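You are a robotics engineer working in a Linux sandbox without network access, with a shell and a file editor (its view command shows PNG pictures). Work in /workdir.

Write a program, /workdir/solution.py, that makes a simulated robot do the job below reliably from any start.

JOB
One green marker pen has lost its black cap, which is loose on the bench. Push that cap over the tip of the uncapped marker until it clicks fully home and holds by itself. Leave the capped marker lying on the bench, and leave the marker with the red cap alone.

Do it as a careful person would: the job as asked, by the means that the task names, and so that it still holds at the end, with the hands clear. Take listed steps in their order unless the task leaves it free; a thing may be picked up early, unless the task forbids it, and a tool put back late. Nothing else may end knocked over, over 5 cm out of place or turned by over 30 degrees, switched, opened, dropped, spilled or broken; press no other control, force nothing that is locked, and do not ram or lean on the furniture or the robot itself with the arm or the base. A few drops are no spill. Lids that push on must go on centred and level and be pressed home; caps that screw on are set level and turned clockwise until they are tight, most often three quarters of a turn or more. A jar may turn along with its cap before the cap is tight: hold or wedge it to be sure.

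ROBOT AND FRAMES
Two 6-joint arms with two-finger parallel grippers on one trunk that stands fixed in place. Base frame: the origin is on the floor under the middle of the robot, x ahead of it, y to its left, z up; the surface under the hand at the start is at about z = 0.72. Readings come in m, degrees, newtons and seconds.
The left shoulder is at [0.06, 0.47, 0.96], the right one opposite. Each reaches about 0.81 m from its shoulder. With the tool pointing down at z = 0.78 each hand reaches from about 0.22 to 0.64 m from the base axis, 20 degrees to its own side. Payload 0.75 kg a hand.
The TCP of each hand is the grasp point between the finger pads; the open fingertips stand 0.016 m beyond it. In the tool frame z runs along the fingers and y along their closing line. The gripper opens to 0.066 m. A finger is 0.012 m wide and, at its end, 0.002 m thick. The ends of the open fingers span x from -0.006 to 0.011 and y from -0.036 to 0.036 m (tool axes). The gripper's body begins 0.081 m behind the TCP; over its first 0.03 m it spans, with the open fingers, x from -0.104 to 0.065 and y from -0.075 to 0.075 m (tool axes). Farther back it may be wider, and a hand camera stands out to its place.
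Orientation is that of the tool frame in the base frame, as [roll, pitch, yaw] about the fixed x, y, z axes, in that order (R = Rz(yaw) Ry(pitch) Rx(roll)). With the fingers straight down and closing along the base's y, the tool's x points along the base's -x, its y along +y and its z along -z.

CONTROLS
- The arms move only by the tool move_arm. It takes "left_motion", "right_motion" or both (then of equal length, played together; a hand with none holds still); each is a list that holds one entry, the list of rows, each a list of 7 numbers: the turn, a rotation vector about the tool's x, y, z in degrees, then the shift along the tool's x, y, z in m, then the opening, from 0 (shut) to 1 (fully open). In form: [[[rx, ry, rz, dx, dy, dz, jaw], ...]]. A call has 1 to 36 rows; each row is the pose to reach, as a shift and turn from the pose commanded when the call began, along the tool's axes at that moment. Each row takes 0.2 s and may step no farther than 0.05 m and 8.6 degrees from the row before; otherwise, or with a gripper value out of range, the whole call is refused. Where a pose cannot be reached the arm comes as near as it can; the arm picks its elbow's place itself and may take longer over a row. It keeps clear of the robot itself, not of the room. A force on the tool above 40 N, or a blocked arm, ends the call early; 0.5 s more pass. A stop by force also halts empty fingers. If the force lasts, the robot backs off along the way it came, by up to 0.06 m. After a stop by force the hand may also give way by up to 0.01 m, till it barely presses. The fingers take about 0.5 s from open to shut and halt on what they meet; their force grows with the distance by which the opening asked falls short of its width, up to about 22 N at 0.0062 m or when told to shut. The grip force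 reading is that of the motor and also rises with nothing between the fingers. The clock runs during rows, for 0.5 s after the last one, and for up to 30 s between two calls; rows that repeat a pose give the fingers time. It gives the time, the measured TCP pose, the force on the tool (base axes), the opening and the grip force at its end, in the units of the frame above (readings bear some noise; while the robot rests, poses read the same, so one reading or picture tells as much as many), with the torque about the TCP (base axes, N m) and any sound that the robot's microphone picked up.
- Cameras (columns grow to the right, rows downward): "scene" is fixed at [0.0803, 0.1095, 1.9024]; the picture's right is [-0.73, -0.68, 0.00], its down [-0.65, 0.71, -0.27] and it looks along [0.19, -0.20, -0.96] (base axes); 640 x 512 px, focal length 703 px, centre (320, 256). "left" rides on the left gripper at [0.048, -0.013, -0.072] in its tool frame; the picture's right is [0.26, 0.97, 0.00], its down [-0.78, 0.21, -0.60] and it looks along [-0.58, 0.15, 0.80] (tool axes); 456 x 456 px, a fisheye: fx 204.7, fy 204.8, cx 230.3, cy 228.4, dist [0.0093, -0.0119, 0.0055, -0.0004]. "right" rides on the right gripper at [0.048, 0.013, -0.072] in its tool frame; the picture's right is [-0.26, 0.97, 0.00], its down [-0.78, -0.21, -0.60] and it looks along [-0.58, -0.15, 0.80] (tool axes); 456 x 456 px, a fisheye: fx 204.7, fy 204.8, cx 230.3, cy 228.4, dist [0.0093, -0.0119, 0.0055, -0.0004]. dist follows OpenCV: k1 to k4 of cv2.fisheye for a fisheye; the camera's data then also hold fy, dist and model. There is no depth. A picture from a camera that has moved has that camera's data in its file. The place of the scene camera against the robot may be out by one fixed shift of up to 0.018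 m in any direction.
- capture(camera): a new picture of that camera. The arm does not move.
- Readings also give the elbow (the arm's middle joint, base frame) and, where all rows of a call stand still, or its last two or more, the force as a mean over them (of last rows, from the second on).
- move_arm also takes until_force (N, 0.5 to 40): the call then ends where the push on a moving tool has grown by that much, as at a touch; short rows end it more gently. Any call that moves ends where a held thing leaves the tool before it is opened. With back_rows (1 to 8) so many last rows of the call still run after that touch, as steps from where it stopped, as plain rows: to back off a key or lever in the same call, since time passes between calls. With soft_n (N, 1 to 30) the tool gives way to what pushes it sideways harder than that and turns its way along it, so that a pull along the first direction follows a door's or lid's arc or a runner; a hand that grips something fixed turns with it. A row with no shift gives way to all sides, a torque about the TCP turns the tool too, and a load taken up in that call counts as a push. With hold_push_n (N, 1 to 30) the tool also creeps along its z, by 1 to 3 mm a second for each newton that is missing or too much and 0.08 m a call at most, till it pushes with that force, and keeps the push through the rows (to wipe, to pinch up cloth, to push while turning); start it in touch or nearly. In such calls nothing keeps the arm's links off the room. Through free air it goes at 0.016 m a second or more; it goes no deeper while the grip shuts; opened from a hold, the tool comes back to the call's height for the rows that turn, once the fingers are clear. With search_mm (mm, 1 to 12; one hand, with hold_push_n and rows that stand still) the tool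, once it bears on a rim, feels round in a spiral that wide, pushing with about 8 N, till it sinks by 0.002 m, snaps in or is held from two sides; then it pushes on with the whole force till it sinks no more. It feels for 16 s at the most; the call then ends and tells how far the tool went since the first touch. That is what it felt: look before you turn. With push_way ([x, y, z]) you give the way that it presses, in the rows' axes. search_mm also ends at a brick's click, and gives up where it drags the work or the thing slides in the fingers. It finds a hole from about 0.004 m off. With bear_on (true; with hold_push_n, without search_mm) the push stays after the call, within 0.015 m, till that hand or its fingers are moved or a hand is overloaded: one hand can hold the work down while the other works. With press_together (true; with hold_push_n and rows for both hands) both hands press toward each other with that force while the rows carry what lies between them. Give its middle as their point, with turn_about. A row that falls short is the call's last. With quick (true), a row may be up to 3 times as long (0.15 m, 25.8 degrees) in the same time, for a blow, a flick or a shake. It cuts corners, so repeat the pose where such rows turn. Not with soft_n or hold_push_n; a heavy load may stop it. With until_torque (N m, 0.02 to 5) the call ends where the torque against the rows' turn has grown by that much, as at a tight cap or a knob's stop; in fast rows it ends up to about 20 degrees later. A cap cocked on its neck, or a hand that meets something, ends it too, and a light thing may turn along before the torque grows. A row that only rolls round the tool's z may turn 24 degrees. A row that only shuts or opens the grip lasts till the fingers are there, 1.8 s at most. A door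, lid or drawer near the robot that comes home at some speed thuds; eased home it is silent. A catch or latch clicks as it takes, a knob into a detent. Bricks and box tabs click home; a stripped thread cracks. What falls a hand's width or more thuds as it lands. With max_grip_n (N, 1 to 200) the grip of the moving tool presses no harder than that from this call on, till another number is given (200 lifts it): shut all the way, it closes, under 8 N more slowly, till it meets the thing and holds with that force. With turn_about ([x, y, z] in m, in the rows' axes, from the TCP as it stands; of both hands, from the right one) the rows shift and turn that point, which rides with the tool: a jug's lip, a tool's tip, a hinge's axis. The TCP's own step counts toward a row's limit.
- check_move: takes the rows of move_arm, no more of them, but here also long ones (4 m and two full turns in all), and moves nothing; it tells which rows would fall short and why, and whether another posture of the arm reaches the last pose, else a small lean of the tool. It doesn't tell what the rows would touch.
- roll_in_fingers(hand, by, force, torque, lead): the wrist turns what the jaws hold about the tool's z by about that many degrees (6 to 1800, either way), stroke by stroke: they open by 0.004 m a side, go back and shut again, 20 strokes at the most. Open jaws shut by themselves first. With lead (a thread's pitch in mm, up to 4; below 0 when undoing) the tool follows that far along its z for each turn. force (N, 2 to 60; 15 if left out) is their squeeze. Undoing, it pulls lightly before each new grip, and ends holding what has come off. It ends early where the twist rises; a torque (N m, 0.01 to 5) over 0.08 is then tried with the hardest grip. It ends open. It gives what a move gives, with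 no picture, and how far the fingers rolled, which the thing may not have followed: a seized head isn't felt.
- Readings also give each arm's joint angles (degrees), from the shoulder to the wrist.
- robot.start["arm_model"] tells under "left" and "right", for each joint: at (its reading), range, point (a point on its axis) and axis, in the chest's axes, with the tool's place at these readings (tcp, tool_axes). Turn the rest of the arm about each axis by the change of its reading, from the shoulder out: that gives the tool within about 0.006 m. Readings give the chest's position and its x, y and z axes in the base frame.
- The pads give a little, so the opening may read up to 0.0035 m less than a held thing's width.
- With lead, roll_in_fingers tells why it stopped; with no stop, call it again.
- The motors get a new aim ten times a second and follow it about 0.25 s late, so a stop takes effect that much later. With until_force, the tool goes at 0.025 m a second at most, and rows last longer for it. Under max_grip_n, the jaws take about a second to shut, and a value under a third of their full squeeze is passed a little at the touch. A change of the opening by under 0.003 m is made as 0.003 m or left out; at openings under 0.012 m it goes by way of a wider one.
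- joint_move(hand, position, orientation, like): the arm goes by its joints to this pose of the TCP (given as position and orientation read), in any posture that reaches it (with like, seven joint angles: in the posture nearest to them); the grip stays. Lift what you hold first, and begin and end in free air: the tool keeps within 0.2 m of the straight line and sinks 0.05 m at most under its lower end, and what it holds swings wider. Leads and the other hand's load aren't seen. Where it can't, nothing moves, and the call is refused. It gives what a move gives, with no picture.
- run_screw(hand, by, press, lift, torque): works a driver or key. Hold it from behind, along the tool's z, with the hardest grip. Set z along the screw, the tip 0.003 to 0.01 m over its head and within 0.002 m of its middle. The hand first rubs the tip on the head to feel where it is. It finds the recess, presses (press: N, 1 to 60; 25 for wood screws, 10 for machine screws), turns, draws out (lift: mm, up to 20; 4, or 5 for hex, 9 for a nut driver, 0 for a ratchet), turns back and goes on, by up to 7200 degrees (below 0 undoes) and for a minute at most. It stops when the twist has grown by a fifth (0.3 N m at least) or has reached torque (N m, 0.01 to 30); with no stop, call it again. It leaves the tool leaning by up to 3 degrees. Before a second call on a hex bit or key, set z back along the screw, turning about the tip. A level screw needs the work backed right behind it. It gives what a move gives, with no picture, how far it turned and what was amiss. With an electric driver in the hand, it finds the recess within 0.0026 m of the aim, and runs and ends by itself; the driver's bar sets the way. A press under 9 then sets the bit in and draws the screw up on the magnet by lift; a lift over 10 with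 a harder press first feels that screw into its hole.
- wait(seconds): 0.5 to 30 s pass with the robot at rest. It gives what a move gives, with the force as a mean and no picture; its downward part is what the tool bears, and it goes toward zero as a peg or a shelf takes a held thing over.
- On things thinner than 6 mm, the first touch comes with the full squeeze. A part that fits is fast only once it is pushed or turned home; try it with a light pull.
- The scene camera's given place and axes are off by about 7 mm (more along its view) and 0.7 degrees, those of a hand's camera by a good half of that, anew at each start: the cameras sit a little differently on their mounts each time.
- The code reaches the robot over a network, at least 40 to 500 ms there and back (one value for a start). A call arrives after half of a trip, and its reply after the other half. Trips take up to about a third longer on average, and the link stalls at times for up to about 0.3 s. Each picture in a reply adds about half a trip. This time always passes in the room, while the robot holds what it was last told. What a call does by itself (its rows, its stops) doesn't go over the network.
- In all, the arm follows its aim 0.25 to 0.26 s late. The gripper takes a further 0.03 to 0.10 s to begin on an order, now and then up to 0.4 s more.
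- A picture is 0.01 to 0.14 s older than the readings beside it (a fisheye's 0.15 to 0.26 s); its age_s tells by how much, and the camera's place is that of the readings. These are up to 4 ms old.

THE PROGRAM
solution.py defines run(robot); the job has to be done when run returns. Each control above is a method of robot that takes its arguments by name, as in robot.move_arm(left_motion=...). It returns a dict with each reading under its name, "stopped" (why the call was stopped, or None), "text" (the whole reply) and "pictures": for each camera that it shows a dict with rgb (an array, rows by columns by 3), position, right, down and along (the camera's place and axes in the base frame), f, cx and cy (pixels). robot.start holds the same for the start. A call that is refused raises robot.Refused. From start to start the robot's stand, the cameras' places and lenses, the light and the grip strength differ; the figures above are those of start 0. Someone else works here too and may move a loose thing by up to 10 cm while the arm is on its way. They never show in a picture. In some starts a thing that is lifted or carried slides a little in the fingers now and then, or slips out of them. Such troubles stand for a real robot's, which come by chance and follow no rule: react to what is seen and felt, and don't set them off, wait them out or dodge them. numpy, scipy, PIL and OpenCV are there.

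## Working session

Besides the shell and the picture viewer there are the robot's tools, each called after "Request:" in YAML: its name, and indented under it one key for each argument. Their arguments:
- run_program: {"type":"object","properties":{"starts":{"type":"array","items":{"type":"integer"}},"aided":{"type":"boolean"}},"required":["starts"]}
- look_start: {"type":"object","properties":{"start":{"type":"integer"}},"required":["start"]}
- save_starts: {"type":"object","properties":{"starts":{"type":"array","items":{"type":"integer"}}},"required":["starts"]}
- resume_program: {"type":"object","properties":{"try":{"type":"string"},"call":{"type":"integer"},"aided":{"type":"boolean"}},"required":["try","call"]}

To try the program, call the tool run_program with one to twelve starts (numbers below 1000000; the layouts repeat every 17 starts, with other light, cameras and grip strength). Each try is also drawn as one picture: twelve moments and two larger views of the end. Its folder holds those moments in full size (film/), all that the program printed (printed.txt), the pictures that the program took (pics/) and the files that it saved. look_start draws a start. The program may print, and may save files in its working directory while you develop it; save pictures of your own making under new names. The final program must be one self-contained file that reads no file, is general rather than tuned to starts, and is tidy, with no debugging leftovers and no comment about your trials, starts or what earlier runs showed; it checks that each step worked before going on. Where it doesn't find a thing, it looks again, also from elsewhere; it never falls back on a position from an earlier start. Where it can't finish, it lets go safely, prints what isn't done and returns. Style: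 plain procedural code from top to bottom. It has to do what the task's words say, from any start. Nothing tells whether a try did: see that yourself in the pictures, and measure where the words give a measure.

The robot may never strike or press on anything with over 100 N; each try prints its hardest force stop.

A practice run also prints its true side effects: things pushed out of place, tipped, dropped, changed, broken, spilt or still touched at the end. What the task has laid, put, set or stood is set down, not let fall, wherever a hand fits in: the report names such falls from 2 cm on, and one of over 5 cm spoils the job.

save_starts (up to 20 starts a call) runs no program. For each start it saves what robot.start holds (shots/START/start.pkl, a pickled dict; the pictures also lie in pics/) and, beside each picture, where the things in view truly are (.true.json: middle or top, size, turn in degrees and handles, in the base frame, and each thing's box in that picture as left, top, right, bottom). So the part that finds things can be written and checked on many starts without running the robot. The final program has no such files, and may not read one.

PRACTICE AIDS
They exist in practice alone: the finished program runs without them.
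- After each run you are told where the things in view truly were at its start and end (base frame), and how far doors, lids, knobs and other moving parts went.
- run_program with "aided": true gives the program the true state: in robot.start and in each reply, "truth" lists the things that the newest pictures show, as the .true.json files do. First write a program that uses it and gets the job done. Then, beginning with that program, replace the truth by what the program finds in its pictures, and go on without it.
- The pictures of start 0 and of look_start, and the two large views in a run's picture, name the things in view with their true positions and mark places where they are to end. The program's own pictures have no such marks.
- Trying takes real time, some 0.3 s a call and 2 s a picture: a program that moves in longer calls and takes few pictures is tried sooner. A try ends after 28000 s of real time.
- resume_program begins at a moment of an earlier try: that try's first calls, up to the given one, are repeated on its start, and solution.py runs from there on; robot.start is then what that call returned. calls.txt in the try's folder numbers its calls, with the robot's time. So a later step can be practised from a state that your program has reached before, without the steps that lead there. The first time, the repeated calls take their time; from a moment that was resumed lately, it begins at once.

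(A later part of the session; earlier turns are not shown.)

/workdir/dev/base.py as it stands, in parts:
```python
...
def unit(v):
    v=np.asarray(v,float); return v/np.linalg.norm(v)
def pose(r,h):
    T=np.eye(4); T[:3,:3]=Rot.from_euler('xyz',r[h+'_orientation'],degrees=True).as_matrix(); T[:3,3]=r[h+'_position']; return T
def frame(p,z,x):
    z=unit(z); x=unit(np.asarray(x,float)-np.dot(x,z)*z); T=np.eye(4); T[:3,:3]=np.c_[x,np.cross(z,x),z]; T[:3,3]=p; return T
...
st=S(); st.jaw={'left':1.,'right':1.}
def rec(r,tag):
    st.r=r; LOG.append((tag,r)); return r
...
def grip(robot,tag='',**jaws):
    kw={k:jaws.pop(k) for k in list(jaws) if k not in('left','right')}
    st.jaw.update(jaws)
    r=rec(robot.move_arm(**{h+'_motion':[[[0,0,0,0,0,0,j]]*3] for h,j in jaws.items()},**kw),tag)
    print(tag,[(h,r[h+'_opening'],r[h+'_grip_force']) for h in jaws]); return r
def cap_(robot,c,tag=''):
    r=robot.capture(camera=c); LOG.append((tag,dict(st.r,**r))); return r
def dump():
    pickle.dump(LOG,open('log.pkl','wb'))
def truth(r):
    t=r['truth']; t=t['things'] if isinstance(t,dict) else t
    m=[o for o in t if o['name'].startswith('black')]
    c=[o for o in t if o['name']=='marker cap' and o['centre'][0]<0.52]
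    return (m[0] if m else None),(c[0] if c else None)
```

```bash
cd /workdir; cat > dev/kin.py <<'EOF'
JN=[0,1,3,4,5,6]
def make_arm(start,h):
    m=start['arm_model'][h]; C=np.array(start['chest axes']).T; c=np.array(start['chest position'])
    T=np.eye(4); T[:3,:3]=Rot.from_matrix(C@np.array(m['tool_axes']).T).as_matrix(); T[:3,3]=C@m['tcp']+c
    return dict(q0=np.radians(m['at'])[JN],lim=np.radians(m['range'])[JN],p=np.array(m['point'])[JN]@C.T+c,w=np.array([unit(C@m['axis'][j]) for j in JN]),T=T)
def rotm(v):
    return cv2.Rodrigues(np.asarray(v,float))[0]
def rotv(R):
    return Rot.from_matrix(R).as_rotvec()
def fk(A,q):
    R=np.eye(3); t=np.zeros(3); W=[];P=[]
    for w,p,d in zip(A['w'],A['p'],q-A['q0']):
        W.append(R@w); P.append(R@p+t); Rj=rotm(w*d); t=t+R@(p-Rj@p); R=R@Rj
    T=np.eye(4); T[:3,:3]=R@A['T'][:3,:3]; T[:3,3]=R@A['T'][:3,3]+t
    W=np.array(W); J=np.vstack([np.cross(W,T[:3,3]-np.array(P)).T,W.T])
    return T,J
def ik(A,T,q,it=40):
    q=np.array(q,float)
    for _ in range(it):
        F,J=fk(A,q); e=np.r_[T[:3,3]-F[:3,3],rotv(T[:3,:3]@F[:3,:3].T)]
        if np.abs(e).max()<1e-6: return q
        d=np.linalg.solve(J.T@J+1e-6*np.eye(6),J.T@e); q+=d*min(1,0.4/np.abs(d).max())
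    return None
def joints(A,r,h):
    return ik(A,pose(r,h),np.radians(r[h+'_joint angles'])[JN])
def torques(A,r,h,key='_force'):
    return fk(A,joints(A,r,h))[1].T@np.r_[r[h+key],r[h+'_ft_torque']]
EOF
cat > dev/e2.py <<'EOF'
def run(robot):
    r=rec(robot.start,'start'); m,c=truth(r)
    H=('left','right')
    A={h:make_arm(r,h) for h in H}
    cmd={}
    for h in H:
        cmd[h]=frame(r[h+'_position'],[0,0,-1],[-1,0,0])
    def send(paths,tag):
        a={}
        for h,P in paths.items():
            rows=[]
            for T in P:
                D=np.linalg.inv(cmd[h])@T; rows.append([*np.degrees(rotv(D[:3,:3])).tolist(),*D[:3,3].tolist(),st.jaw[h]])
            a[h+'_motion']=[rows]; cmd[h]=P[-1]
        r=robot.move_arm(**a); r['cmd']=dict(cmd); return rec(r,tag)
    def line(h,T,n):
        q0=ik(A[h],cmd[h],joints(A[h],st.r,h)); q1=ik(A[h],T,q0)
        return [fk(A[h],q0+(q1-q0)*k/n)[0] for k in range(1,n+1)]
    mc=np.array(m['centre']); cc=np.array(c['centre'])
    ax=unit([0.17,1,0])
    send({'left':line('left',frame(mc+[0,0,0.12],[0,0,-1],ax),24),'right':line('right',frame(cc+[0,0,0.12],[0,0,-1],[-1,0,0]),24)},'hover')
    for j in (1.,0.3,0.):
        grip(robot,'jaw',left=j,right=j)
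        for h in H: cap_(robot,h,'jaw%.1f'%j)
    grip(robot,'jaw',left=1.,right=1.)
    def sweep(tag):
        q={h:ik(A[h],cmd[h],joints(A[h],st.r,h)) for h in H}
        amp=np.radians([0.3,0.3,0.3,0.7,0.7,0.7])
        for k in [1,2,3,4,5,6,5,4,3,2,1,0,-1,-2,-3,-4,-5,-6,-3,0,3,6,-6,6,-6,0]:
            send({h:[fk(A[h],q[h]+amp*k)[0]]*1 if abs(k)<7 else 0 for h in H},tag) if True else 0
    def sweep(tag):
        q={h:ik(A[h],cmd[h],joints(A[h],st.r,h)) for h in H}
        amp=np.radians([0.3,0.3,0.3,0.7,0.7,0.7]); k0=0
        for k in [1,2,3,4,5,6,5,4,3,2,1,0,-1,-2,-3,-4,-5,-6,-3,0,3,6,-6,6,-6,0]:
            n=int(np.ceil(abs(k-k0)/3))
            send({h:[fk(A[h],q[h]+amp*(k0+(k-k0)*i/n))[0] for i in range(1,n+1)] for h in H},tag); k0=k
    sweep('s1')
    send({'left':line('left',frame([0.35,0.09,0.86],[0,-0.7,-0.7],[0,-1,0]),36),'right':line('right',frame([0.35,-0.09,0.88],[0,0.8,-0.6],[-1,0,0]),36)},'mate')
    sweep('s2')
    dump()
EOF
cat dev/base.py dev/kin.py dev/e2.py > solution.py
cat > dev/t.py <<'EOF'
exec(open('dev/base.py').read()); exec(open('dev/kin.py').read())
L=pickle.load(open('runs/002_start2/log.pkl','rb'))
s=L[0][1]
for h in('left','right'):
    A=make_arm(s,h)
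    for tag,r in L[4:9]:
        print(tag,np.round(np.degrees(joints(A,r,h)),2),np.array(r[h+'_joint angles'])[JN],np.round(torques(A,r,h),2))
A=make_arm(s,'left');print(np.degrees(ik(A,frame([0.35,0.09,0.86],[0,-0.7,-0.7],[0,-1,0]),np.radians([50,30,90,0,60,-49]))))
print(np.degrees(ik(A,frame([0.35,0.09,0.86],[0,-0.7,-0.7],[0,-1,0]),np.radians([50,30,90,0,60,140]))))
A=make_arm(s,'right');print(np.degrees(ik(A,frame([0.35,-0.09,0.88],[0,0.8,-0.6],[-1,0,0]),np.radians([50,30,90,0,60,49]))))
EOF
python3 dev/t.py
```

```text
h0.10 [ 50.37  31.38  88.93  -0.3   59.92 -48.91] [ 50.4  31.4  88.8  -0.3  60.  -48.9] [0.26 1.26 5.24 0.11 3.44 0.05]
h0.10 [ 5.019e+01  3.199e+01  8.883e+01  5.000e-02  5.915e+01 -4.977e+01] [ 50.2  32.   88.8   0.1  59.2 -49.9] [ 0.27  1.47  5.04 -0.02  3.22 -0.01]
h0.05 [ 50.03  36.99  89.74   0.15  52.39 -49.99] [ 50.   37.1  89.6   0.1  52.4 -50. ] [ 0.42 -2.8  -3.08  0.02 -0.93 -0.08]
h0.05 [ 50.04  37.24  90.27   0.1   52.03 -49.65] [ 50.   37.3  90.2   0.1  52.  -49.7] [-0.29 -3.22 -3.05 -0.21 -1.07 -0.1 ]
step [ 50.01  37.28  90.56   0.15  52.06 -49.72] [ 50.   37.3  90.5   0.1  52.  -49.7] [ 0.05 -2.52 -3.17 -0.03 -1.25 -0.03]
h0.10 [ 49.59  25.87  92.62  -0.33  60.29 -40.  ] [ 49.6  25.8  92.7  -0.3  60.2 -40. ] [ 0.02 -2.85 -2.52 -0.01 -0.34  0.02]
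h0.10 [ 49.66  26.29  93.36  -0.39  60.12 -40.3 ] [ 49.6  26.3  93.4  -0.3  60.1 -40.3] [-0.06 -2.28 -2.17 -0.14 -0.59 -0.04]
h0.05 [ 4.965e+01  3.148e+01  9.562e+01  6.000e-02  5.314e+01 -4.054e+01] [ 49.6  31.5  95.6   0.1  53.2 -40.6] [ 0.21 -2.15 -1.6  -0.1  -0.01 -0.1 ]
h0.05 [ 4.966e+01  3.158e+01  9.560e+01  8.000e-02  5.320e+01 -4.064e+01] [ 49.6  31.6  95.6   0.1  53.2 -40.6] [ 0.31 -1.3   0.69 -0.02  1.04 -0.05]
step [ 4.942e+01  3.158e+01  9.571e+01  8.000e-02  5.308e+01 -4.088e+01] [ 49.4  31.6  95.8   0.1  53.  -40.9] [ 0.31 -2.9  -2.76  0.03 -0.51 -0.03]
[  39.44713767   21.72672829  114.13749046   72.79894928   34.88486946
 -290.00390734]
[ 39.44713633  21.72672404 114.13749359  72.7989643   34.88486467
  69.99607794]
[ 37.22952015  20.46241779 116.7955311   85.29684504  39.7663593
 -32.26979342]
```

```bash
cd /workdir; python3 - <<'EOF'
s=open('dev/e2.py').read()
s=s.replace("q1=ik(A[h],T,q0)\n","q1=ik(A[h],T,q0); q1=(q1+np.pi)%(2*np.pi)-np.pi\n")
open('dev/e2.py','w').write(s)
EOF
cat dev/base.py dev/kin.py dev/e2.py > solution.py
```

```text
(no output)
```

Request:
run_program:
  starts: [2]
  aided: true

```text
start 2: the program ran to its end; ended at 72 s after 64 calls; force stops 0; side effects: none; picture: runs/003_start2/film.png
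truly, at the start (base frame, m): black-ink marker pen middle [0.359, 0.111, 0.73], turned -53.0 degrees; marker cap middle [0.35, -0.13, 0.744], turned -90.0 degrees; ink pad middle [0.525, -0.06, 0.726], turned -90.0 degrees; contents card middle [0.56, -0.2, 0.72], turned -104.0 degrees; red-ink marker pen middle [0.535, -0.302, 0.73], turned 168.0 degrees; ink pad lid middle [0.597, -0.06, 0.732], turned to 170.0 degrees (shut 0.0, open 175.0); rubber stamp middle [0.515, 0.05, 0.759], turned -82.0 degrees; marker cap middle [0.587, -0.313, 0.731], turned 168.0 degrees; contents card middle [0.505, 0.18, 0.72], turned -86.0 degrees; postal scale tare button middle [0.696, -0.128, 0.739], slid to -0.0 (shut 0.0, open 0.002); second bench drawer middle [0.416, -0.32, 0.589], slid to 0.0 (shut 0.0, open 0.32); polythene sleeve middle [0.56, -0.45, 0.72], its own corners [[0.461, -0.385, 0.72], [0.469, -0.525, 0.72], [0.658, -0.515, 0.72], [0.651, -0.375, 0.72]], 100% lying open; label roll middle [0.63, 0.25, 0.771], turned -90.0 degrees; first bench drawer middle [0.416, 0.117, 0.589], slid to 0.0 (shut 0.0, open 0.32)
truly, at the end (base frame, m): black-ink marker pen middle [0.359, 0.111, 0.73], turned -53.0 degrees; marker cap middle [0.35, -0.13, 0.744], turned -90.0 degrees; rubber stamp middle [0.515, 0.05, 0.759], turned -82.0 degrees; contents card middle [0.505, 0.18, 0.72], turned -86.0 degrees; ink pad middle [0.525, -0.06, 0.726], turned -90.0 degrees; first bench drawer middle [0.416, 0.117, 0.589], slid to 0.0 (shut 0.0, open 0.32); contents card middle [0.56, -0.2, 0.72], turned -104.0 degrees; ink pad lid middle [0.597, -0.06, 0.732], turned to 170.0 degrees (shut 0.0, open 175.0); red-ink marker pen middle [0.535, -0.302, 0.73], turned 168.0 degrees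; label roll middle [0.63, 0.25, 0.771], turned -90.0 degrees; marker cap middle [0.587, -0.313, 0.731], turned 168.0 degrees; second bench drawer middle [0.416, -0.32, 0.589], slid to 0.0 (shut 0.0, open 0.32); postal scale tare button middle [0.696, -0.128, 0.739], slid to -0.0 (shut 0.0, open 0.002); print button middle [0.738, 0.125, 0.808], slid to -0.0 (shut 0.0, open 0.003); printer switch middle [0.74, 0.218, 0.809], turned to -10.0 degrees (shut -10.0, open 10.0)
truly, parts that move: ink pad lid turns from 0 (shut) to 175 (open) degrees: 170 at the start, 170 to 170 on the way, 170 at the end; postal scale tare button slides from 0 (shut) to 2 (open) mm: -0 at the start, -0 to -0 on the way, -0 at the end; second bench drawer slides from 0 (shut) to 320 (open) mm: 0 at the start, 0 to 0 on the way, 0 at the end; first bench drawer slides from 0 (shut) to 320 (open) mm: 0 at the start, 0 to 0 on the way, 0 at the end; print button slides from 0 (shut) to 3 (open) mm: -0 at the start, -0 to -0 on the way, -0 at the end; printer switch turns from -10 (shut) to 10 (open) degrees: -10 at the start, -10 to -10 on the way, -10 at the end
jaw [('left', 0.0661, 0.0), ('right', 0.0661, 0.1)]
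jaw [('left', 0.0198, 0.1), ('right', 0.0201, 0.0)]
jaw [('left', 0.0, 16.8), ('right', 0.0, 15.7)]
jaw [('left', 0.0661, 0.0), ('right', 0.0661, 0.1)]
```

```bash
cd /workdir; python3 -c "import matplotlib; print(matplotlib.__version__)"; cat > dev/t.py <<'EOF'
exec(open('dev/base.py').read()); exec(open('dev/kin.py').read())
np.set_printoptions(suppress=True,linewidth=200)
L=pickle.load(open('runs/003_start2/log.pkl','rb'))
s=L[0][1]
for h in('left',):
    A=make_arm(s,h)
    for tag,r in L:
        if tag in('s1','s2','hover','mate'):
            q=joints(A,r,h); qc=ik(A,r['cmd'][h],q); J=fk(A,q)[1]
            print(tag,np.round(np.degrees(q),2),np.round(np.degrees(qc-q),2),np.round(J[:3].T@r[h+'_force'],1)[:3],r[h+'_ft_torque'])
EOF
python3 dev/t.py; ls runs/003_start2/pics/*.png
```

```text
hover [ 50.34  29.26  87.55  -0.01  62.94 -49.18] [-0.14  0.77  0.25 -0.02 -0.73 -0.27] [ 0.3 -3.2 -2.9] [0.22, 0.17, 0.0]
s1 [ 50.25  29.55  88.26   0.47  62.89 -49.  ] [ 0.25  0.78 -0.16  0.19  0.01  0.24] [ 0.1 -2.4 -2.9] [-0.15, -0.21, -0.07]
s1 [ 50.63  29.94  88.19   1.02  64.15 -48.35] [ 0.17  0.69  0.2   0.34 -0.54  0.29] [-0.4 -1.5 -0.6] [-0.22, -0.31, -0.08]
s1 [ 51.    30.17  88.37   1.72  64.81 -47.68] [ 0.11  0.76  0.33  0.34 -0.5   0.32] [-0.5 -2.3 -1.9] [-0.17, -0.26, -0.07]
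s1 [ 51.19  30.76  88.33   2.38  66.07 -46.72] [ 0.22  0.47  0.66  0.39 -1.07  0.06] [-0.6 -1.3  0.4] [-0.18, -0.28, -0.05]
s1 [ 51.55  30.81  88.92   2.98  66.34 -46.3 ] [ 0.15  0.72  0.37  0.49 -0.63  0.34] [-0.6 -2.4 -2.5] [-0.06, -0.17, -0.08]
s1 [ 51.76  30.99  89.25   4.02  67.06 -45.71] [ 0.25  0.84  0.34  0.14 -0.65  0.45] [-0.4 -2.1 -1.9] [-0.17, -0.26, -0.06]
s1 [ 51.77  31.06  89.32   3.47  66.86 -45.64] [-0.06  0.47 -0.03 -0.   -1.15 -0.31] [0.  0.1 3.6] [0.01, 0.1, 0.08]
s1 [ 51.61  31.07  89.26   2.73  65.96 -46.43] [-0.2   0.16 -0.27  0.04 -0.95 -0.22] [ 1.1 -0.1  0.5] [0.16, 0.26, 0.09]
s1 [ 51.1   31.12  89.06   2.08  65.5  -47.27] [ 0.   -0.19 -0.37 -0.01 -1.19 -0.09] [0.  2.1 4.4] [0.17, 0.28, 0.01]
s1 [ 50.77  31.11  88.87   1.66  64.5  -47.97] [ 0.04 -0.48 -0.48 -0.3  -0.89 -0.09] [0.3 1.9 2.6] [0.13, 0.25, 0.06]
s1 [ 50.5   31.07  88.71   0.82  63.97 -48.86] [ 0.   -0.75 -0.62 -0.15 -1.07  0.1 ] [0.4 2.8 3.4] [0.16, 0.28, 0.07]
s1 [ 50.32  31.07  88.03   0.08  63.48 -49.21] [-0.12 -1.04 -0.24 -0.11 -1.28 -0.24] [0.6 3.1 3.5] [0.14, 0.25, 0.13]
s1 [ 49.99  31.02  87.86  -0.61  62.73 -50.25] [-0.08 -1.29 -0.37 -0.13 -1.23  0.09] [0.3 3.6 3.5] [0.22, 0.31, 0.09]
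s1 [ 49.72  31.03  87.68  -1.31  61.84 -50.69] [-0.11 -1.6  -0.49 -0.12 -1.03 -0.17] [0.3 3.6 2.5] [0.16, 0.3, 0.08]
s1 [ 49.46  31.01  86.67  -1.94  61.5  -51.57] [-0.15 -1.88  0.23 -0.2  -1.4   0.01] [0.2 3.5 2.2] [0.1, 0.18, 0.1]
s1 [ 49.25  30.71  86.64  -2.88  60.56 -51.93] [-0.24 -1.88 -0.05  0.04 -1.15 -0.32] [0.5 2.9 0.6] [0.14, 0.24, 0.11]
s1 [ 48.83  30.22  86.41  -3.48  59.8  -52.86] [-0.12 -1.69 -0.11 -0.05 -1.09 -0.1 ] [0.1 3.2 0.8] [0.24, 0.2, 0.08]
s1 [ 48.5   29.98  86.33  -3.97  59.05 -53.53] [-0.09 -1.75 -0.34 -0.26 -1.04 -0.13] [-0.   3.5  2.5] [0.17, 0.26, 0.09]
s1 [ 49.19  29.82  86.44  -2.65  60.63 -51.6 ] [ 0.11 -0.69  0.45  0.52 -0.52  0.04] [-0.5 -0.4 -2.2] [-0.11, -0.27, -0.06]
s1 [ 50.04  29.81  87.24  -0.42  62.87 -49.8 ] [ 0.16  0.21  0.55  0.39 -0.66  0.34] [-0.4 -2.1 -3.4] [-0.14, -0.28, -0.02]
s1 [ 50.82  30.27  88.03   1.63  65.26 -47.7 ] [ 0.29  0.66  0.66  0.44 -0.95  0.35] [-0.6 -2.7 -2.8] [-0.04, -0.19, -0.08]
s1 [ 51.95  31.02  89.18   3.9   66.95 -45.46] [ 0.06  0.81  0.41  0.27 -0.54  0.21] [-0.1 -2.1 -2. ] [-0.16, -0.24, -0.12]
s1 [ 48.33  29.95  86.49  -3.82  59.19 -54.07] [ 0.07 -1.73 -0.5  -0.41 -1.18  0.42] [0.3 3.3 2.3] [0.17, 0.31, 0.11]
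s1 [ 51.81  31.08  89.19   3.74  67.02 -45.42] [ 0.2   0.75  0.41  0.43 -0.62  0.16] [-0.6 -2.3 -2. ] [-0.19, -0.27, -0.06]
s1 [ 48.69  29.89  86.48  -3.98  59.   -53.43] [-0.28 -1.66 -0.48 -0.25 -1.   -0.23] [0.2 3.7 2.4] [0.17, 0.26, 0.07]
s1 [ 50.24  29.89  86.83  -0.17  63.01 -49.32] [-0.03  0.14  0.96  0.13 -0.81 -0.14] [-0.3 -2.3 -2.9] [-0.18, -0.25, -0.09]
mate [ 39.57  22.92 113.87  71.23  35.31  71.09] [-0.12 -1.2   0.27  1.57 -0.42 -1.1 ] [-1.9  1.5 -4. ] [-0.05, 0.12, -0.32]
s2 [ 39.6   22.84 114.    71.81  35.87  72.19] [ 0.14 -0.81  0.44  1.69 -0.28 -1.49] [-1.4  1.1 -2.6] [0.19, -0.28, 0.06]
s2 [ 39.95  22.86 114.36  72.78  36.29  72.78] [ 0.1  -0.53  0.38  1.42 -0.   -1.38] [-1.4  0.4 -3.2] [0.17, -0.31, 0.07]
s2 [ 40.09  22.82 114.77  73.69  37.05  72.73] [ 0.26 -0.19  0.26  1.2  -0.07 -0.63] [-1.3 -0.3 -3. ] [0.21, -0.29, 0.05]
s2 [ 40.45  22.81 115.29  74.62  37.55  73.4 ] [ 0.2   0.11  0.05  0.97  0.13 -0.61] [-0.8 -0.4 -2.4] [0.18, -0.31, 0.05]
s2 [ 40.78  22.8  115.32  74.7   38.3   75.12] [ 0.16  0.43  0.32  1.6   0.09 -1.62] [-0.3 -1.4 -1.5] [0.17, -0.31, 0.09]
s2 [ 41.24  22.81 115.67  75.89  38.92  75.39] [ 0.    0.72  0.27  1.11  0.16 -1.2 ] [-0.5 -1.9 -2.5] [0.08, -0.21, 0.23]
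s2 [ 41.13  22.83 115.67  75.18  38.81  74.8 ] [-0.18  0.4  -0.04  1.12 -0.42 -1.3 ] [ 0.5 -1.   0.4] [-0.05, 0.18, -0.23]
s2 [ 40.81  22.82 115.6   74.07  38.16  74.41] [-0.16  0.1  -0.26  1.53 -0.47 -1.61] [1.2 1.  3.2] [-0.18, 0.22, -0.12]
s2 [ 40.41  22.85 115.42  73.4   37.56  73.58] [-0.07 -0.23 -0.38  1.49 -0.58 -1.49] [1.7 2.2 4. ] [-0.16, 0.24, -0.12]
s2 [ 39.85  22.81 115.28  72.96  36.96  72.52] [ 0.2  -0.48 -0.54  1.24 -0.67 -1.12] [1.7 2.4 3.8] [-0.1, 0.2, 0.03]
s2 [ 39.56  22.79 114.73  72.23  36.28  71.8 ] [ 0.18 -0.77 -0.29  1.27 -0.69 -1.1 ] [0.6 2.2 2.8] [-0.1, 0.15, -0.23]
s2 [ 39.42  22.76 114.56  71.39  35.56  71.73] [ 0.03 -1.03 -0.42  1.4  -0.67 -1.73] [0.8 3.5 3.3] [-0.17, 0.26, -0.09]
s2 [ 39.05  22.75 114.41  71.26  34.71  70.21] [ 0.1  -1.32 -0.57  0.84 -0.52 -0.91] [0.  4.  3.1] [-0.16, 0.22, -0.15]
s2 [ 38.93  22.46 114.1   70.44  34.06  69.79] [-0.08 -1.34 -0.57  0.96 -0.58 -1.2 ] [0.5 3.8 2.9] [-0.12, 0.21, -0.14]
s2 [ 38.89  22.   113.85  69.44  33.09  69.4 ] [-0.34 -1.18 -0.61  1.26 -0.3  -1.51] [-0.3  3.6  2.4] [-0.12, 0.26, -0.12]
s2 [ 38.48  21.62 113.69  68.8   32.37  68.63] [-0.24 -1.1  -0.75  1.2  -0.28 -1.43] [0.5 3.7 2.3] [-0.16, 0.24, -0.12]
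s2 [ 38.06  21.56 113.65  69.04  31.9   66.95] [-0.11 -1.34 -1.02  0.26 -0.51 -0.45] [0.4 3.8 3.3] [-0.05, 0.16, -0.23]
s2 [ 37.63  21.37 112.95  67.82  31.55  66.63] [ 0.02 -1.44 -0.61  0.78 -0.86 -0.83] [0.2 3.8 3.1] [-0.04, 0.23, -0.24]
s2 [ 38.52  21.28 113.18  69.06  32.63  69.39] [ 0.03 -0.45  0.06  1.64  0.15 -1.49] [-1.4  0.7 -3.3] [0.19, -0.25, 0.08]
s2 [ 39.52  21.25 114.11  71.52  34.49  71.02] [-0.08  0.48  0.03  1.28  0.39 -1.02] [-1.  -1.6 -3.3] [0.18, -0.26, 0.13]
s2 [ 40.22  21.54 115.03  73.87  36.99  72.69] [ 0.12  1.09  0.01  1.03 -0.   -0.59] [-0.4 -2.8 -2.5] [0.16, -0.27, 0.1]
s2 [ 41.    22.42 115.61  75.16  39.03  75.72] [ 0.25  1.1   0.33  1.84  0.06 -1.52] [-0.7 -2.5 -2.5] [0.19, -0.28, 0.1]
s2 [ 37.68  21.18 113.06  67.61  31.31  67.08] [-0.03 -1.26 -0.72  0.99 -0.62 -1.29] [0.6 3.9 3. ] [-0.08, 0.24, -0.23]
s2 [ 40.74  22.46 115.8   75.5   39.19  74.89] [ 0.51  1.07  0.14  1.5  -0.11 -0.7 ] [-0.5 -2.4 -2.7] [0.18, -0.3, 0.07]
s2 [ 37.65  21.55 112.64  67.6   31.25  67.1 ] [-0.01 -1.62 -0.3   1.   -0.57 -1.3 ] [-0.2  3.9  2.4] [-0.16, 0.26, -0.08]
s2 [ 39.24  21.3  114.2   71.25  34.9   71.46] [ 0.21  0.43 -0.06  1.55 -0.02 -1.47] [-1.1 -0.5 -1.5] [0.05, -0.23, 0.16]
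runs/003_start2/pics/000_left.png
runs/003_start2/pics/000_right.png
runs/003_start2/pics/000_scene.png
runs/003_start2/pics/004_left.png
runs/003_start2/pics/005_right.png
runs/003_start2/pics/007_left.png
runs/003_start2/pics/008_right.png
runs/003_start2/pics/011_left.png
runs/003_start2/pics/012_right.pngTraceback (most recent call last):
  File "<string>", line 1, in <module>
    import matplotlib; print(matplotlib.__version__)
    ^^^^^^^^^^^^^^^^^
ModuleNotFoundError: No module named 'matplotlib'
```

```bash
cd /workdir; cat > dev/mont.py <<'EOF'
import sys, numpy as np, cv2
out,cols,sc=sys.argv[1],int(sys.argv[2]),float(sys.argv[3])
ims=[cv2.resize(cv2.imread(f),None,fx=sc,fy=sc,interpolation=cv2.INTER_CUBIC if sc>=1 else cv2.INTER_AREA) for f in sys.argv[4:]]
H=max(i.shape[0] for i in ims);W=max(i.shape[1] for i in ims)
M=np.zeros((H*((len(ims)+cols-1)//cols),W*cols,3),np.uint8)
for j,i in enumerate(ims): M[(j//cols)*H:(j//cols)*H+i.shape[0],(j%cols)*W:(j%cols)*W+i.shape[1]]=i
cv2.imwrite(out,M)
EOF
P=runs/003_start2/pics; python3 dev/mont.py view/m.png 3 1.2 $P/004_left.png $P/007_left.png $P/011_left.png $P/005_right.png $P/008_right.png $P/012_right.png
cat > dev/t.py <<'EOF'
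exec(open('dev/base.py').read()); exec(open('dev/kin.py').read())
np.set_printoptions(suppress=True,linewidth=200)
for s in range(17):
    r=pickle.load(open(f'shots/{s}/start.pkl','rb'))
    out=[]
    for h in('left','right'):
        p=r['pictures'][h]; T=pose(r,h); R=T[:3,:3]
        out+=[np.round(R.T@(p['position']-T[:3,3])*1e3,1),np.round(R.T@p['along'],2),np.round(R.T@p['right'],2),p['f']]
    print(s,*out)
EOF
python3 dev/t.py
```

```text
0 [ 48.8 -12.6 -72.4] [-0.58  0.15  0.8 ] [ 0.26  0.97 -0.  ] 204.7 [ 48.9  13.2 -72.5] [-0.58 -0.15  0.8 ] [-0.25  0.97 -0.  ] 204.7
1 [ 47.9 -13.  -72.4] [-0.58  0.15  0.8 ] [ 0.26  0.97 -0.  ] 204.7 [ 47.2  12.4 -72.2] [-0.58 -0.15  0.8 ] [-0.26  0.97 -0.  ] 204.7
2 [ 48.8 -12.5 -72.2] [-0.58  0.15  0.8 ] [0.26 0.97 0.  ] 204.7 [ 49.2  13.  -72.2] [-0.58 -0.15  0.8 ] [-0.25  0.97  0.  ] 204.7
3 [ 48.6 -13.  -72.5] [-0.58  0.15  0.8 ] [ 0.26  0.97 -0.  ] 204.7 [ 48.5  12.1 -72.4] [-0.58 -0.15  0.8 ] [-0.26  0.97 -0.  ] 204.7
4 [ 48.2 -12.9 -72.3] [-0.58  0.15  0.8 ] [0.26 0.97 0.  ] 204.7 [ 47.7  12.4 -72.1] [-0.58 -0.15  0.8 ] [-0.26  0.97 -0.  ] 204.7
5 [ 47.9 -12.5 -72.4] [-0.58  0.15  0.8 ] [ 0.25  0.97 -0.  ] 204.7 [ 47.7  13.5 -72.6] [-0.58 -0.15  0.8 ] [-0.26  0.97 -0.  ] 204.7
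6 [ 48.5 -12.1 -72.4] [-0.58  0.15  0.8 ] [0.26 0.97 0.  ] 204.7 [ 48.7  13.6 -72.6] [-0.58 -0.15  0.8 ] [-0.26  0.97 -0.  ] 204.7
7 [ 48.1 -12.2 -72.4] [-0.58  0.15  0.8 ] [0.26 0.97 0.  ] 204.7 [ 48.4  13.4 -72.6] [-0.58 -0.15  0.8 ] [-0.25  0.97 -0.  ] 204.7
8 [ 48.2 -12.6 -72.5] [-0.58  0.15  0.8 ] [ 0.25  0.97 -0.  ] 204.7 [ 49.   13.1 -72.5] [-0.58 -0.15  0.8 ] [-0.26  0.97  0.  ] 204.7
9 [ 48.2 -13.3 -72.4] [-0.58  0.15  0.8 ] [0.26 0.97 0.  ] 204.7 [ 47.7  12.6 -72.4] [-0.58 -0.15  0.8 ] [-0.26  0.97  0.  ] 204.7
10 [ 47.8 -12.7 -72.6] [-0.58  0.15  0.8 ] [ 0.26  0.97 -0.  ] 204.7 [ 47.6  13.5 -72.5] [-0.58 -0.15  0.8 ] [-0.26  0.97  0.  ] 204.7
11 [ 48.5 -12.5 -72.6] [-0.58  0.15  0.8 ] [0.26 0.97 0.  ] 204.7 [ 48.   13.3 -72.2] [-0.58 -0.15  0.8 ] [-0.26  0.97 -0.  ] 204.7
12 [ 48.1 -12.7 -72.7] [-0.58  0.15  0.8 ] [0.26 0.97 0.  ] 204.7 [ 47.7  12.3 -72.6] [-0.58 -0.15  0.8 ] [-0.26  0.97 -0.  ] 204.7
13 [ 48.5 -13.3 -72.3] [-0.58  0.15  0.8 ] [0.25 0.97 0.  ] 204.7 [ 48.6  11.7 -72.4] [-0.58 -0.15  0.8 ] [-0.26  0.97  0.  ] 204.7
14 [ 48.2 -12.5 -72.6] [-0.58  0.15  0.8 ] [0.26 0.97 0.  ] 204.7 [ 48.2  13.4 -72.5] [-0.58 -0.15  0.8 ] [-0.26  0.97  0.  ] 204.7
15 [ 48.8 -13.  -72.4] [-0.58  0.15  0.8 ] [ 0.26  0.97 -0.  ] 204.7 [ 49.   12.5 -72.3] [-0.58 -0.15  0.8 ] [-0.26  0.97 -0.  ] 204.7
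16 [ 48.9 -12.9 -72.5] [-0.58  0.15  0.8 ] [0.25 0.97 0.  ] 204.7 [ 48.9  12.1 -72.5] [-0.58 -0.15  0.8 ] [-0.26  0.97  0.  ] 204.7
```

View /workdir/view/m.png

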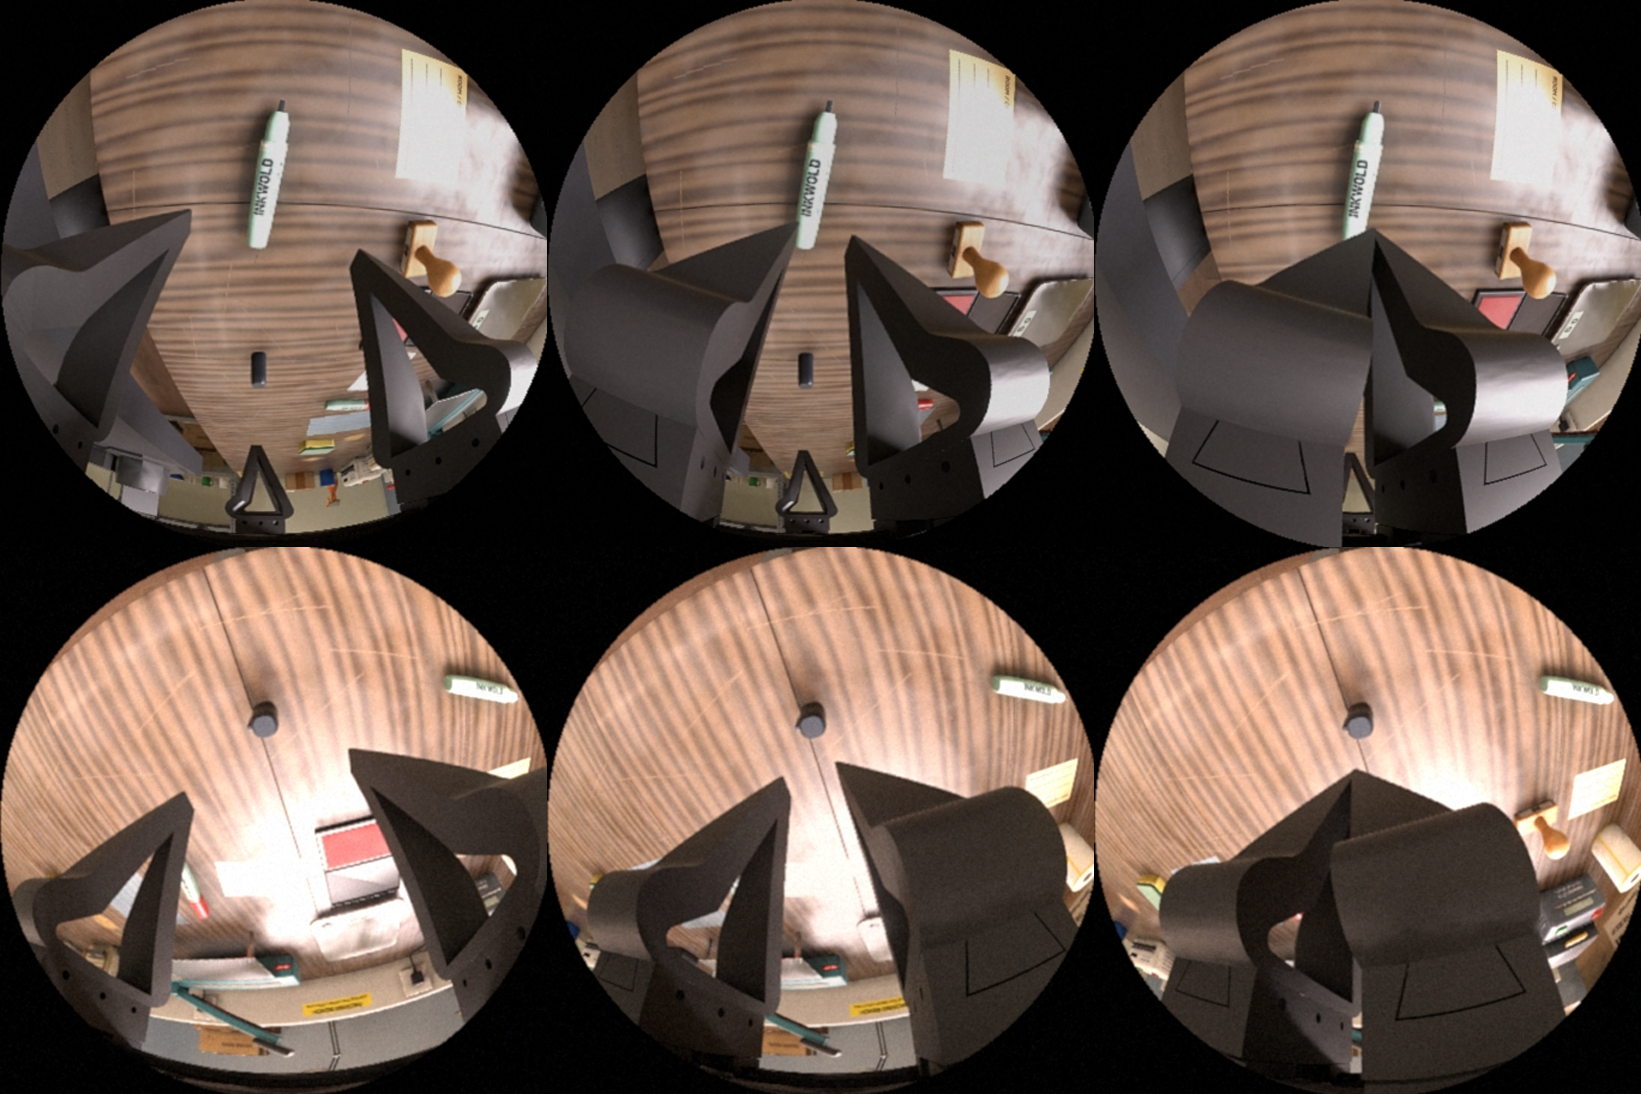

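```bash
cd /workdir; cat > dev/ctl.py <<'EOF'
PLAY=np.radians([0.15,1.1,0.42,0.25,0.28,0.22])
H=('left','right')
ARM={}
def init(robot):
    r=rec(robot.start,'start')
    for h in H:
        ARM[h]=make_arm(r,h); ARM[h]['slack']=np.zeros(6); ARM[h]['q']=joints(ARM[h],r,h)
        st.jaw[h]=1. if r[h+'_opening']>0.05 else 0.
def solve(h,T,seed=None):
    A=ARM[h]; best=None
    for q0 in ([A['q']] if seed is None else [seed]):
        q=ik(A,T,q0)
        if q is not None: q=(q+np.pi)%(2*np.pi)-np.pi
    return q
def drive(robot,paths,tag='',**kw):
    a={};plan={}
    for h,P in paths.items():
        A=ARM[h]; s=A['slack'].copy(); prev=A['q']; inv=np.linalg.inv(fk(A,prev+s)[0]); rows=[]
        for q in P:
            go_=np.abs(q-prev)>np.radians(0.06)
            s=np.where(go_,np.sign(q-prev)*PLAY,s); prev=np.where(go_,q,prev)
            D=inv@fk(A,prev+s)[0]; rows.append([*np.degrees(rotv(D[:3,:3])).tolist(),*D[:3,3].tolist(),st.jaw[h]])
        a[h+'_motion']=[rows]; plan[h]=(prev,s)
    r=robot.move_arm(**a,**kw)
    r['dbg']={h:(ARM[h]['q'],ARM[h]['slack'],*plan[h]) for h in plan}
    rec(r,tag)
    for h in H:
        A=ARM[h]; q=joints(A,r,h)
        if h in plan:
            aim,s=plan[h]
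            moved=(q-A['q'])*np.sign(s)>np.radians(0.15)
            A['slack']=np.where(moved|(np.abs(aim-A['q'])>0.05),s,np.clip(aim+s-q,-PLAY,PLAY))
        A['q']=q
    return r
def reach(robot,goals,tag='',step=0.02,tol=0.0015,tries=4,**kw):
    Q={h:solve(h,T) for h,T in goals.items()}
    for it in range(tries):
        n=1
        for h,q in Q.items():
            A=ARM[h]; F=[fk(A,A['q']+(q-A['q'])*k/8)[0] for k in range(9)]
            n=max(n,*[int(np.ceil(8*max(np.linalg.norm(b[:3,3]-a[:3,3])/step,np.linalg.norm(rotv(b[:3,:3]@a[:3,:3].T))/np.radians(6)))) for a,b in zip(F,F[1:])])
        m=min(n,36)
        r=drive(robot,{h:[ARM[h]['q']+(q-ARM[h]['q'])*k/n for k in range(1,m+1)] for h,q in Q.items()},tag,**kw)
        for h,T in list(goals.items()):
            if h not in Q: continue
            P=pose(r,h); e=P[:3,3]-T[:3,3]; w=np.degrees(rotv(P[:3,:3]@T[:3,:3].T))
            print(tag,h,'t',r['time_s'],'err',np.round(e*1e3,1),np.round(w,1),'dq',np.round(np.degrees(ARM[h]['q']-Q[h]),2),'F',r[h+'_force'],r['stopped'] or '')
            if np.linalg.norm(e)<tol and np.linalg.norm(w)<1: del Q[h]
        if not Q or r['stopped']: break
    return r
def shift(T,d):
    T=T.copy(); T[:3,3]+=d; return T
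def held(p,u,n,ang):
    # tool pose with the part's axis u at angle ang from tool z toward tool x, camera on side n
    u=unit(u); n=unit(np.asarray(n,float)-np.dot(n,u)*u); a=np.radians(ang)
    return frame(p,np.cos(a)*u-np.sin(a)*n,np.sin(a)*u+np.cos(a)*n)
EOF
cat > dev/e3.py <<'EOF'
def run(robot):
    np.set_printoptions(suppress=True,linewidth=200)
    init(robot); m,c=truth(st.r)
    mc=np.array(m['centre']); cc=np.array(c['centre'])
    ax=unit([0.19,1,0])
    L=held(mc-0.008*ax+[0,0,0.010],ax,[0,0,1],62); R=held(cc+[0,0,0.014],[0,0,-1],[0,-1,0],25)
    for hgt in (0.10,0.05,0.02):
        reach(robot,{'left':shift(L,[0,0,hgt]),'right':shift(R,[0,0,hgt])},'h%.2f'%hgt)
        for h in H: cap_(robot,h,'h%.2f'%hgt)
    reach(robot,{'left':L,'right':R},'down',step=0.006)
    for h in H: cap_(robot,h,'down')
    cap_(robot,'scene','down')
    dump()
EOF
cat dev/base.py dev/kin.py dev/ctl.py dev/e3.py > solution.py
```

```text
(no output)
```

Request:
run_program:
  starts: [1]
  aided: true

```text
start 1: the program ran to its end; ended at 24 s after 20 calls; force stops 0; side effects: none; picture: runs/004_start1/film.png
truly, at the start (base frame, m): black-ink marker pen middle [0.359, 0.161, 0.73], turned -53.0 degrees; marker cap middle [0.35, -0.08, 0.744], turned -90.0 degrees; rubber stamp middle [0.515, 0.1, 0.759], turned -82.0 degrees; contents card middle [0.505, 0.23, 0.72], turned -86.0 degrees; ink pad middle [0.525, -0.01, 0.726], turned -90.0 degrees; contents card middle [0.56, -0.15, 0.72], turned -104.0 degrees; red-ink marker pen middle [0.535, -0.252, 0.73], turned 168.0 degrees; ink pad lid middle [0.597, -0.01, 0.732], turned to 170.0 degrees (shut 0.0, open 175.0); marker cap middle [0.587, -0.263, 0.731], turned 168.0 degrees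; label roll middle [0.63, 0.3, 0.771], turned -90.0 degrees; first bench drawer middle [0.416, 0.167, 0.589], slid to 0.0 (shut 0.0, open 0.32); print button middle [0.738, 0.175, 0.808], slid to -0.0 (shut 0.0, open 0.003); second bench drawer middle [0.416, -0.27, 0.589], slid to 0.0 (shut 0.0, open 0.32); printer switch middle [0.74, 0.268, 0.809], turned to -10.0 degrees (shut -10.0, open 10.0); polythene sleeve middle [0.56, -0.4, 0.72], its own corners [[0.461, -0.335, 0.72], [0.469, -0.475, 0.72], [0.658, -0.465, 0.72], [0.651, -0.325, 0.72]], 100% lying open
truly, at the end (base frame, m): black-ink marker pen middle [0.359, 0.161, 0.73], turned -53.0 degrees; marker cap middle [0.35, -0.08, 0.744], turned -90.0 degrees; first bench drawer middle [0.416, 0.167, 0.589], slid to 0.0 (shut 0.0, open 0.32); rubber stamp middle [0.515, 0.1, 0.759], turned -82.0 degrees; contents card middle [0.505, 0.23, 0.72], turned -86.0 degrees; ink pad middle [0.525, -0.01, 0.726], turned -90.0 degrees; contents card middle [0.56, -0.15, 0.72], turned -104.0 degrees; red-ink marker pen middle [0.535, -0.252, 0.73], turned 168.0 degrees; ink pad lid middle [0.597, -0.01, 0.732], turned to 170.0 degrees (shut 0.0, open 175.0); second bench drawer middle [0.416, -0.27, 0.589], slid to 0.0 (shut 0.0, open 0.32); label roll middle [0.63, 0.3, 0.771], turned -90.0 degrees; postal scale tare button middle [0.696, -0.078, 0.739], slid to -0.0 (shut 0.0, open 0.002); polythene sleeve middle [0.56, -0.4, 0.72], its own corners [[0.461, -0.335, 0.72], [0.469, -0.475, 0.72], [0.658, -0.465, 0.72], [0.651, -0.325, 0.72]], 100% lying open; postal scale middle [0.78, -0.02, 0.729], turned -88.0 degrees; label printer middle [0.819, 0.22, 0.762], turned -90.0 degrees
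truly, parts that move: ink pad lid turns from 0 (shut) to 175 (open) degrees: 170 at the start, 170 to 170 on the way, 170 at the end; first bench drawer slides from 0 (shut) to 320 (open) mm: 0 at the start, 0 to 0 on the way, 0 at the end; print button slides from 0 (shut) to 3 (open) mm: -0 at the start, -0 to -0 on the way, -0 at the end; second bench drawer slides from 0 (shut) to 320 (open) mm: 0 at the start, 0 to 0 on the way, 0 at the end; printer switch turns from -10 (shut) to 10 (open) degrees: -10 at the start, -10 to -10 on the way, -10 at the end; postal scale tare button slides from 0 (shut) to 2 (open) mm: -0 at the start, -0 to -0 on the way, -0 at the end
h0.10 left t 4.5 err [ 0.2  1.5 -3.5] [ 0.7 -0.   0.3] dq [-0.    0.62 -0.15 -0.29  0.25  0.42] F [-9.5, 14.7, 1.9] 
h0.10 right t 4.5 err [-0.9 -0.5 -1. ] [-0.3  0.  -0.2] dq [ 0.16 -0.02  0.16 -0.45 -0.12  0.63] F [11.8, 10.7, -4.3] 
h0.10 left t 5.7 err [-0.8 -0.4 -1.5] [-0.   0.4 -0.3] dq [ 0.03  0.16 -0.01  0.22 -0.09 -0.35] F [11.7, -17.5, -4.8] 
h0.10 left t 6.9 err [-0.3  0.5  0.8] [-0.1  0.  -0. ] dq [-0.02 -0.24  0.23  0.04 -0.09 -0.06] F [11.8, -16.4, -6.7] 
h0.05 left t 9.8 err [ 1.5 -0.8  1.7] [-0.1 -0.2 -0.2] dq [-0.02 -0.12 -0.18 -0.18  0.01 -0.12] F [1.9, -2.6, 5.5] 
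h0.05 right t 9.8 err [ 0.8 -0.8  0.7] [-0.   0.2  0.2] dq [-0.24 -0.01 -0.16  0.09  0.46 -0.33] F [2.0, 1.7, 5.9] 
h0.05 left t 11.1 err [-0.1  0.4 -1.5] [-0.  -0.1  0.2] dq [-0.02  0.12  0.11 -0.01 -0.21  0.29] F [-0.8, 1.7, 3.9] 
h0.05 left t 12.2 err [-1.   0.6 -0.3] [0.3 0.3 0.1] dq [ 0.    0.13 -0.11  0.19  0.37 -0.07] F [0.0, -1.0, -8.7] 
h0.02 left t 14.9 err [ 2.2 -2.4  2.3] [-0.5 -0.4 -0.2] dq [-0.02 -0.17 -0.36 -0.11 -0.11 -0.11] F [-9.7, 13.6, 6.4] 
h0.02 right t 14.9 err [-0.5  0.9  0.6] [-0.1  0.3 -0.1] dq [ 0.09  0.03 -0.28 -0.33  0.4   0.62] F [2.3, 0.0, 5.7] 
h0.02 left t 16.1 err [-0.1  0.7 -0.6] [0.4 0.1 0.3] dq [-0.01  0.3  -0.33 -0.01  0.51  0.12] F [2.1, -2.1, 2.9] 
down left t 19.2 err [ 1.  -0.6  0.1] [-0.  -0.3 -0.1] dq [ 0.02  0.05 -0.13 -0.22 -0.07  0.11] F [-7.4, 11.6, 5.7] 
down right t 19.2 err [-1.4 -0.8 -3. ] [-0.  -0.   0.5] dq [-0.01  0.3   0.23  0.75 -0.2  -1.29] F [-3.7, -2.7, 5.9] 
down right t 20.3 err [2.6 2.5 1.5] [ 0.  -0.2  0. ] dq [ 0.03  0.18 -0.83 -0.86  0.34  0.89] F [-1.5, -1.5, -8.6] 
down right t 21.5 err [ 0.5 -0.7  0.4] [ 0.2 -0.5 -0.1] dq [-0.02 -0.22  0.45  0.48 -0.66 -0.6 ] F [9.4, 9.9, -8.6]
```

```bash
cd /workdir; P=runs/004_start1/pics; ls $P/*.png | xargs -n1 basename | tr '\n' ' '; python3 dev/mont.py view/m.png 3 1.2 $(ls $P/*left.png | tail -3) $(ls $P/*right.png | tail -3)
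```

```text
000_left.png 000_right.png 000_scene.png 005_left.png 006_right.png 011_left.png 012_right.png 016_left.png 017_right.png 022_left.png 023_right.png 024_scene.png 
```

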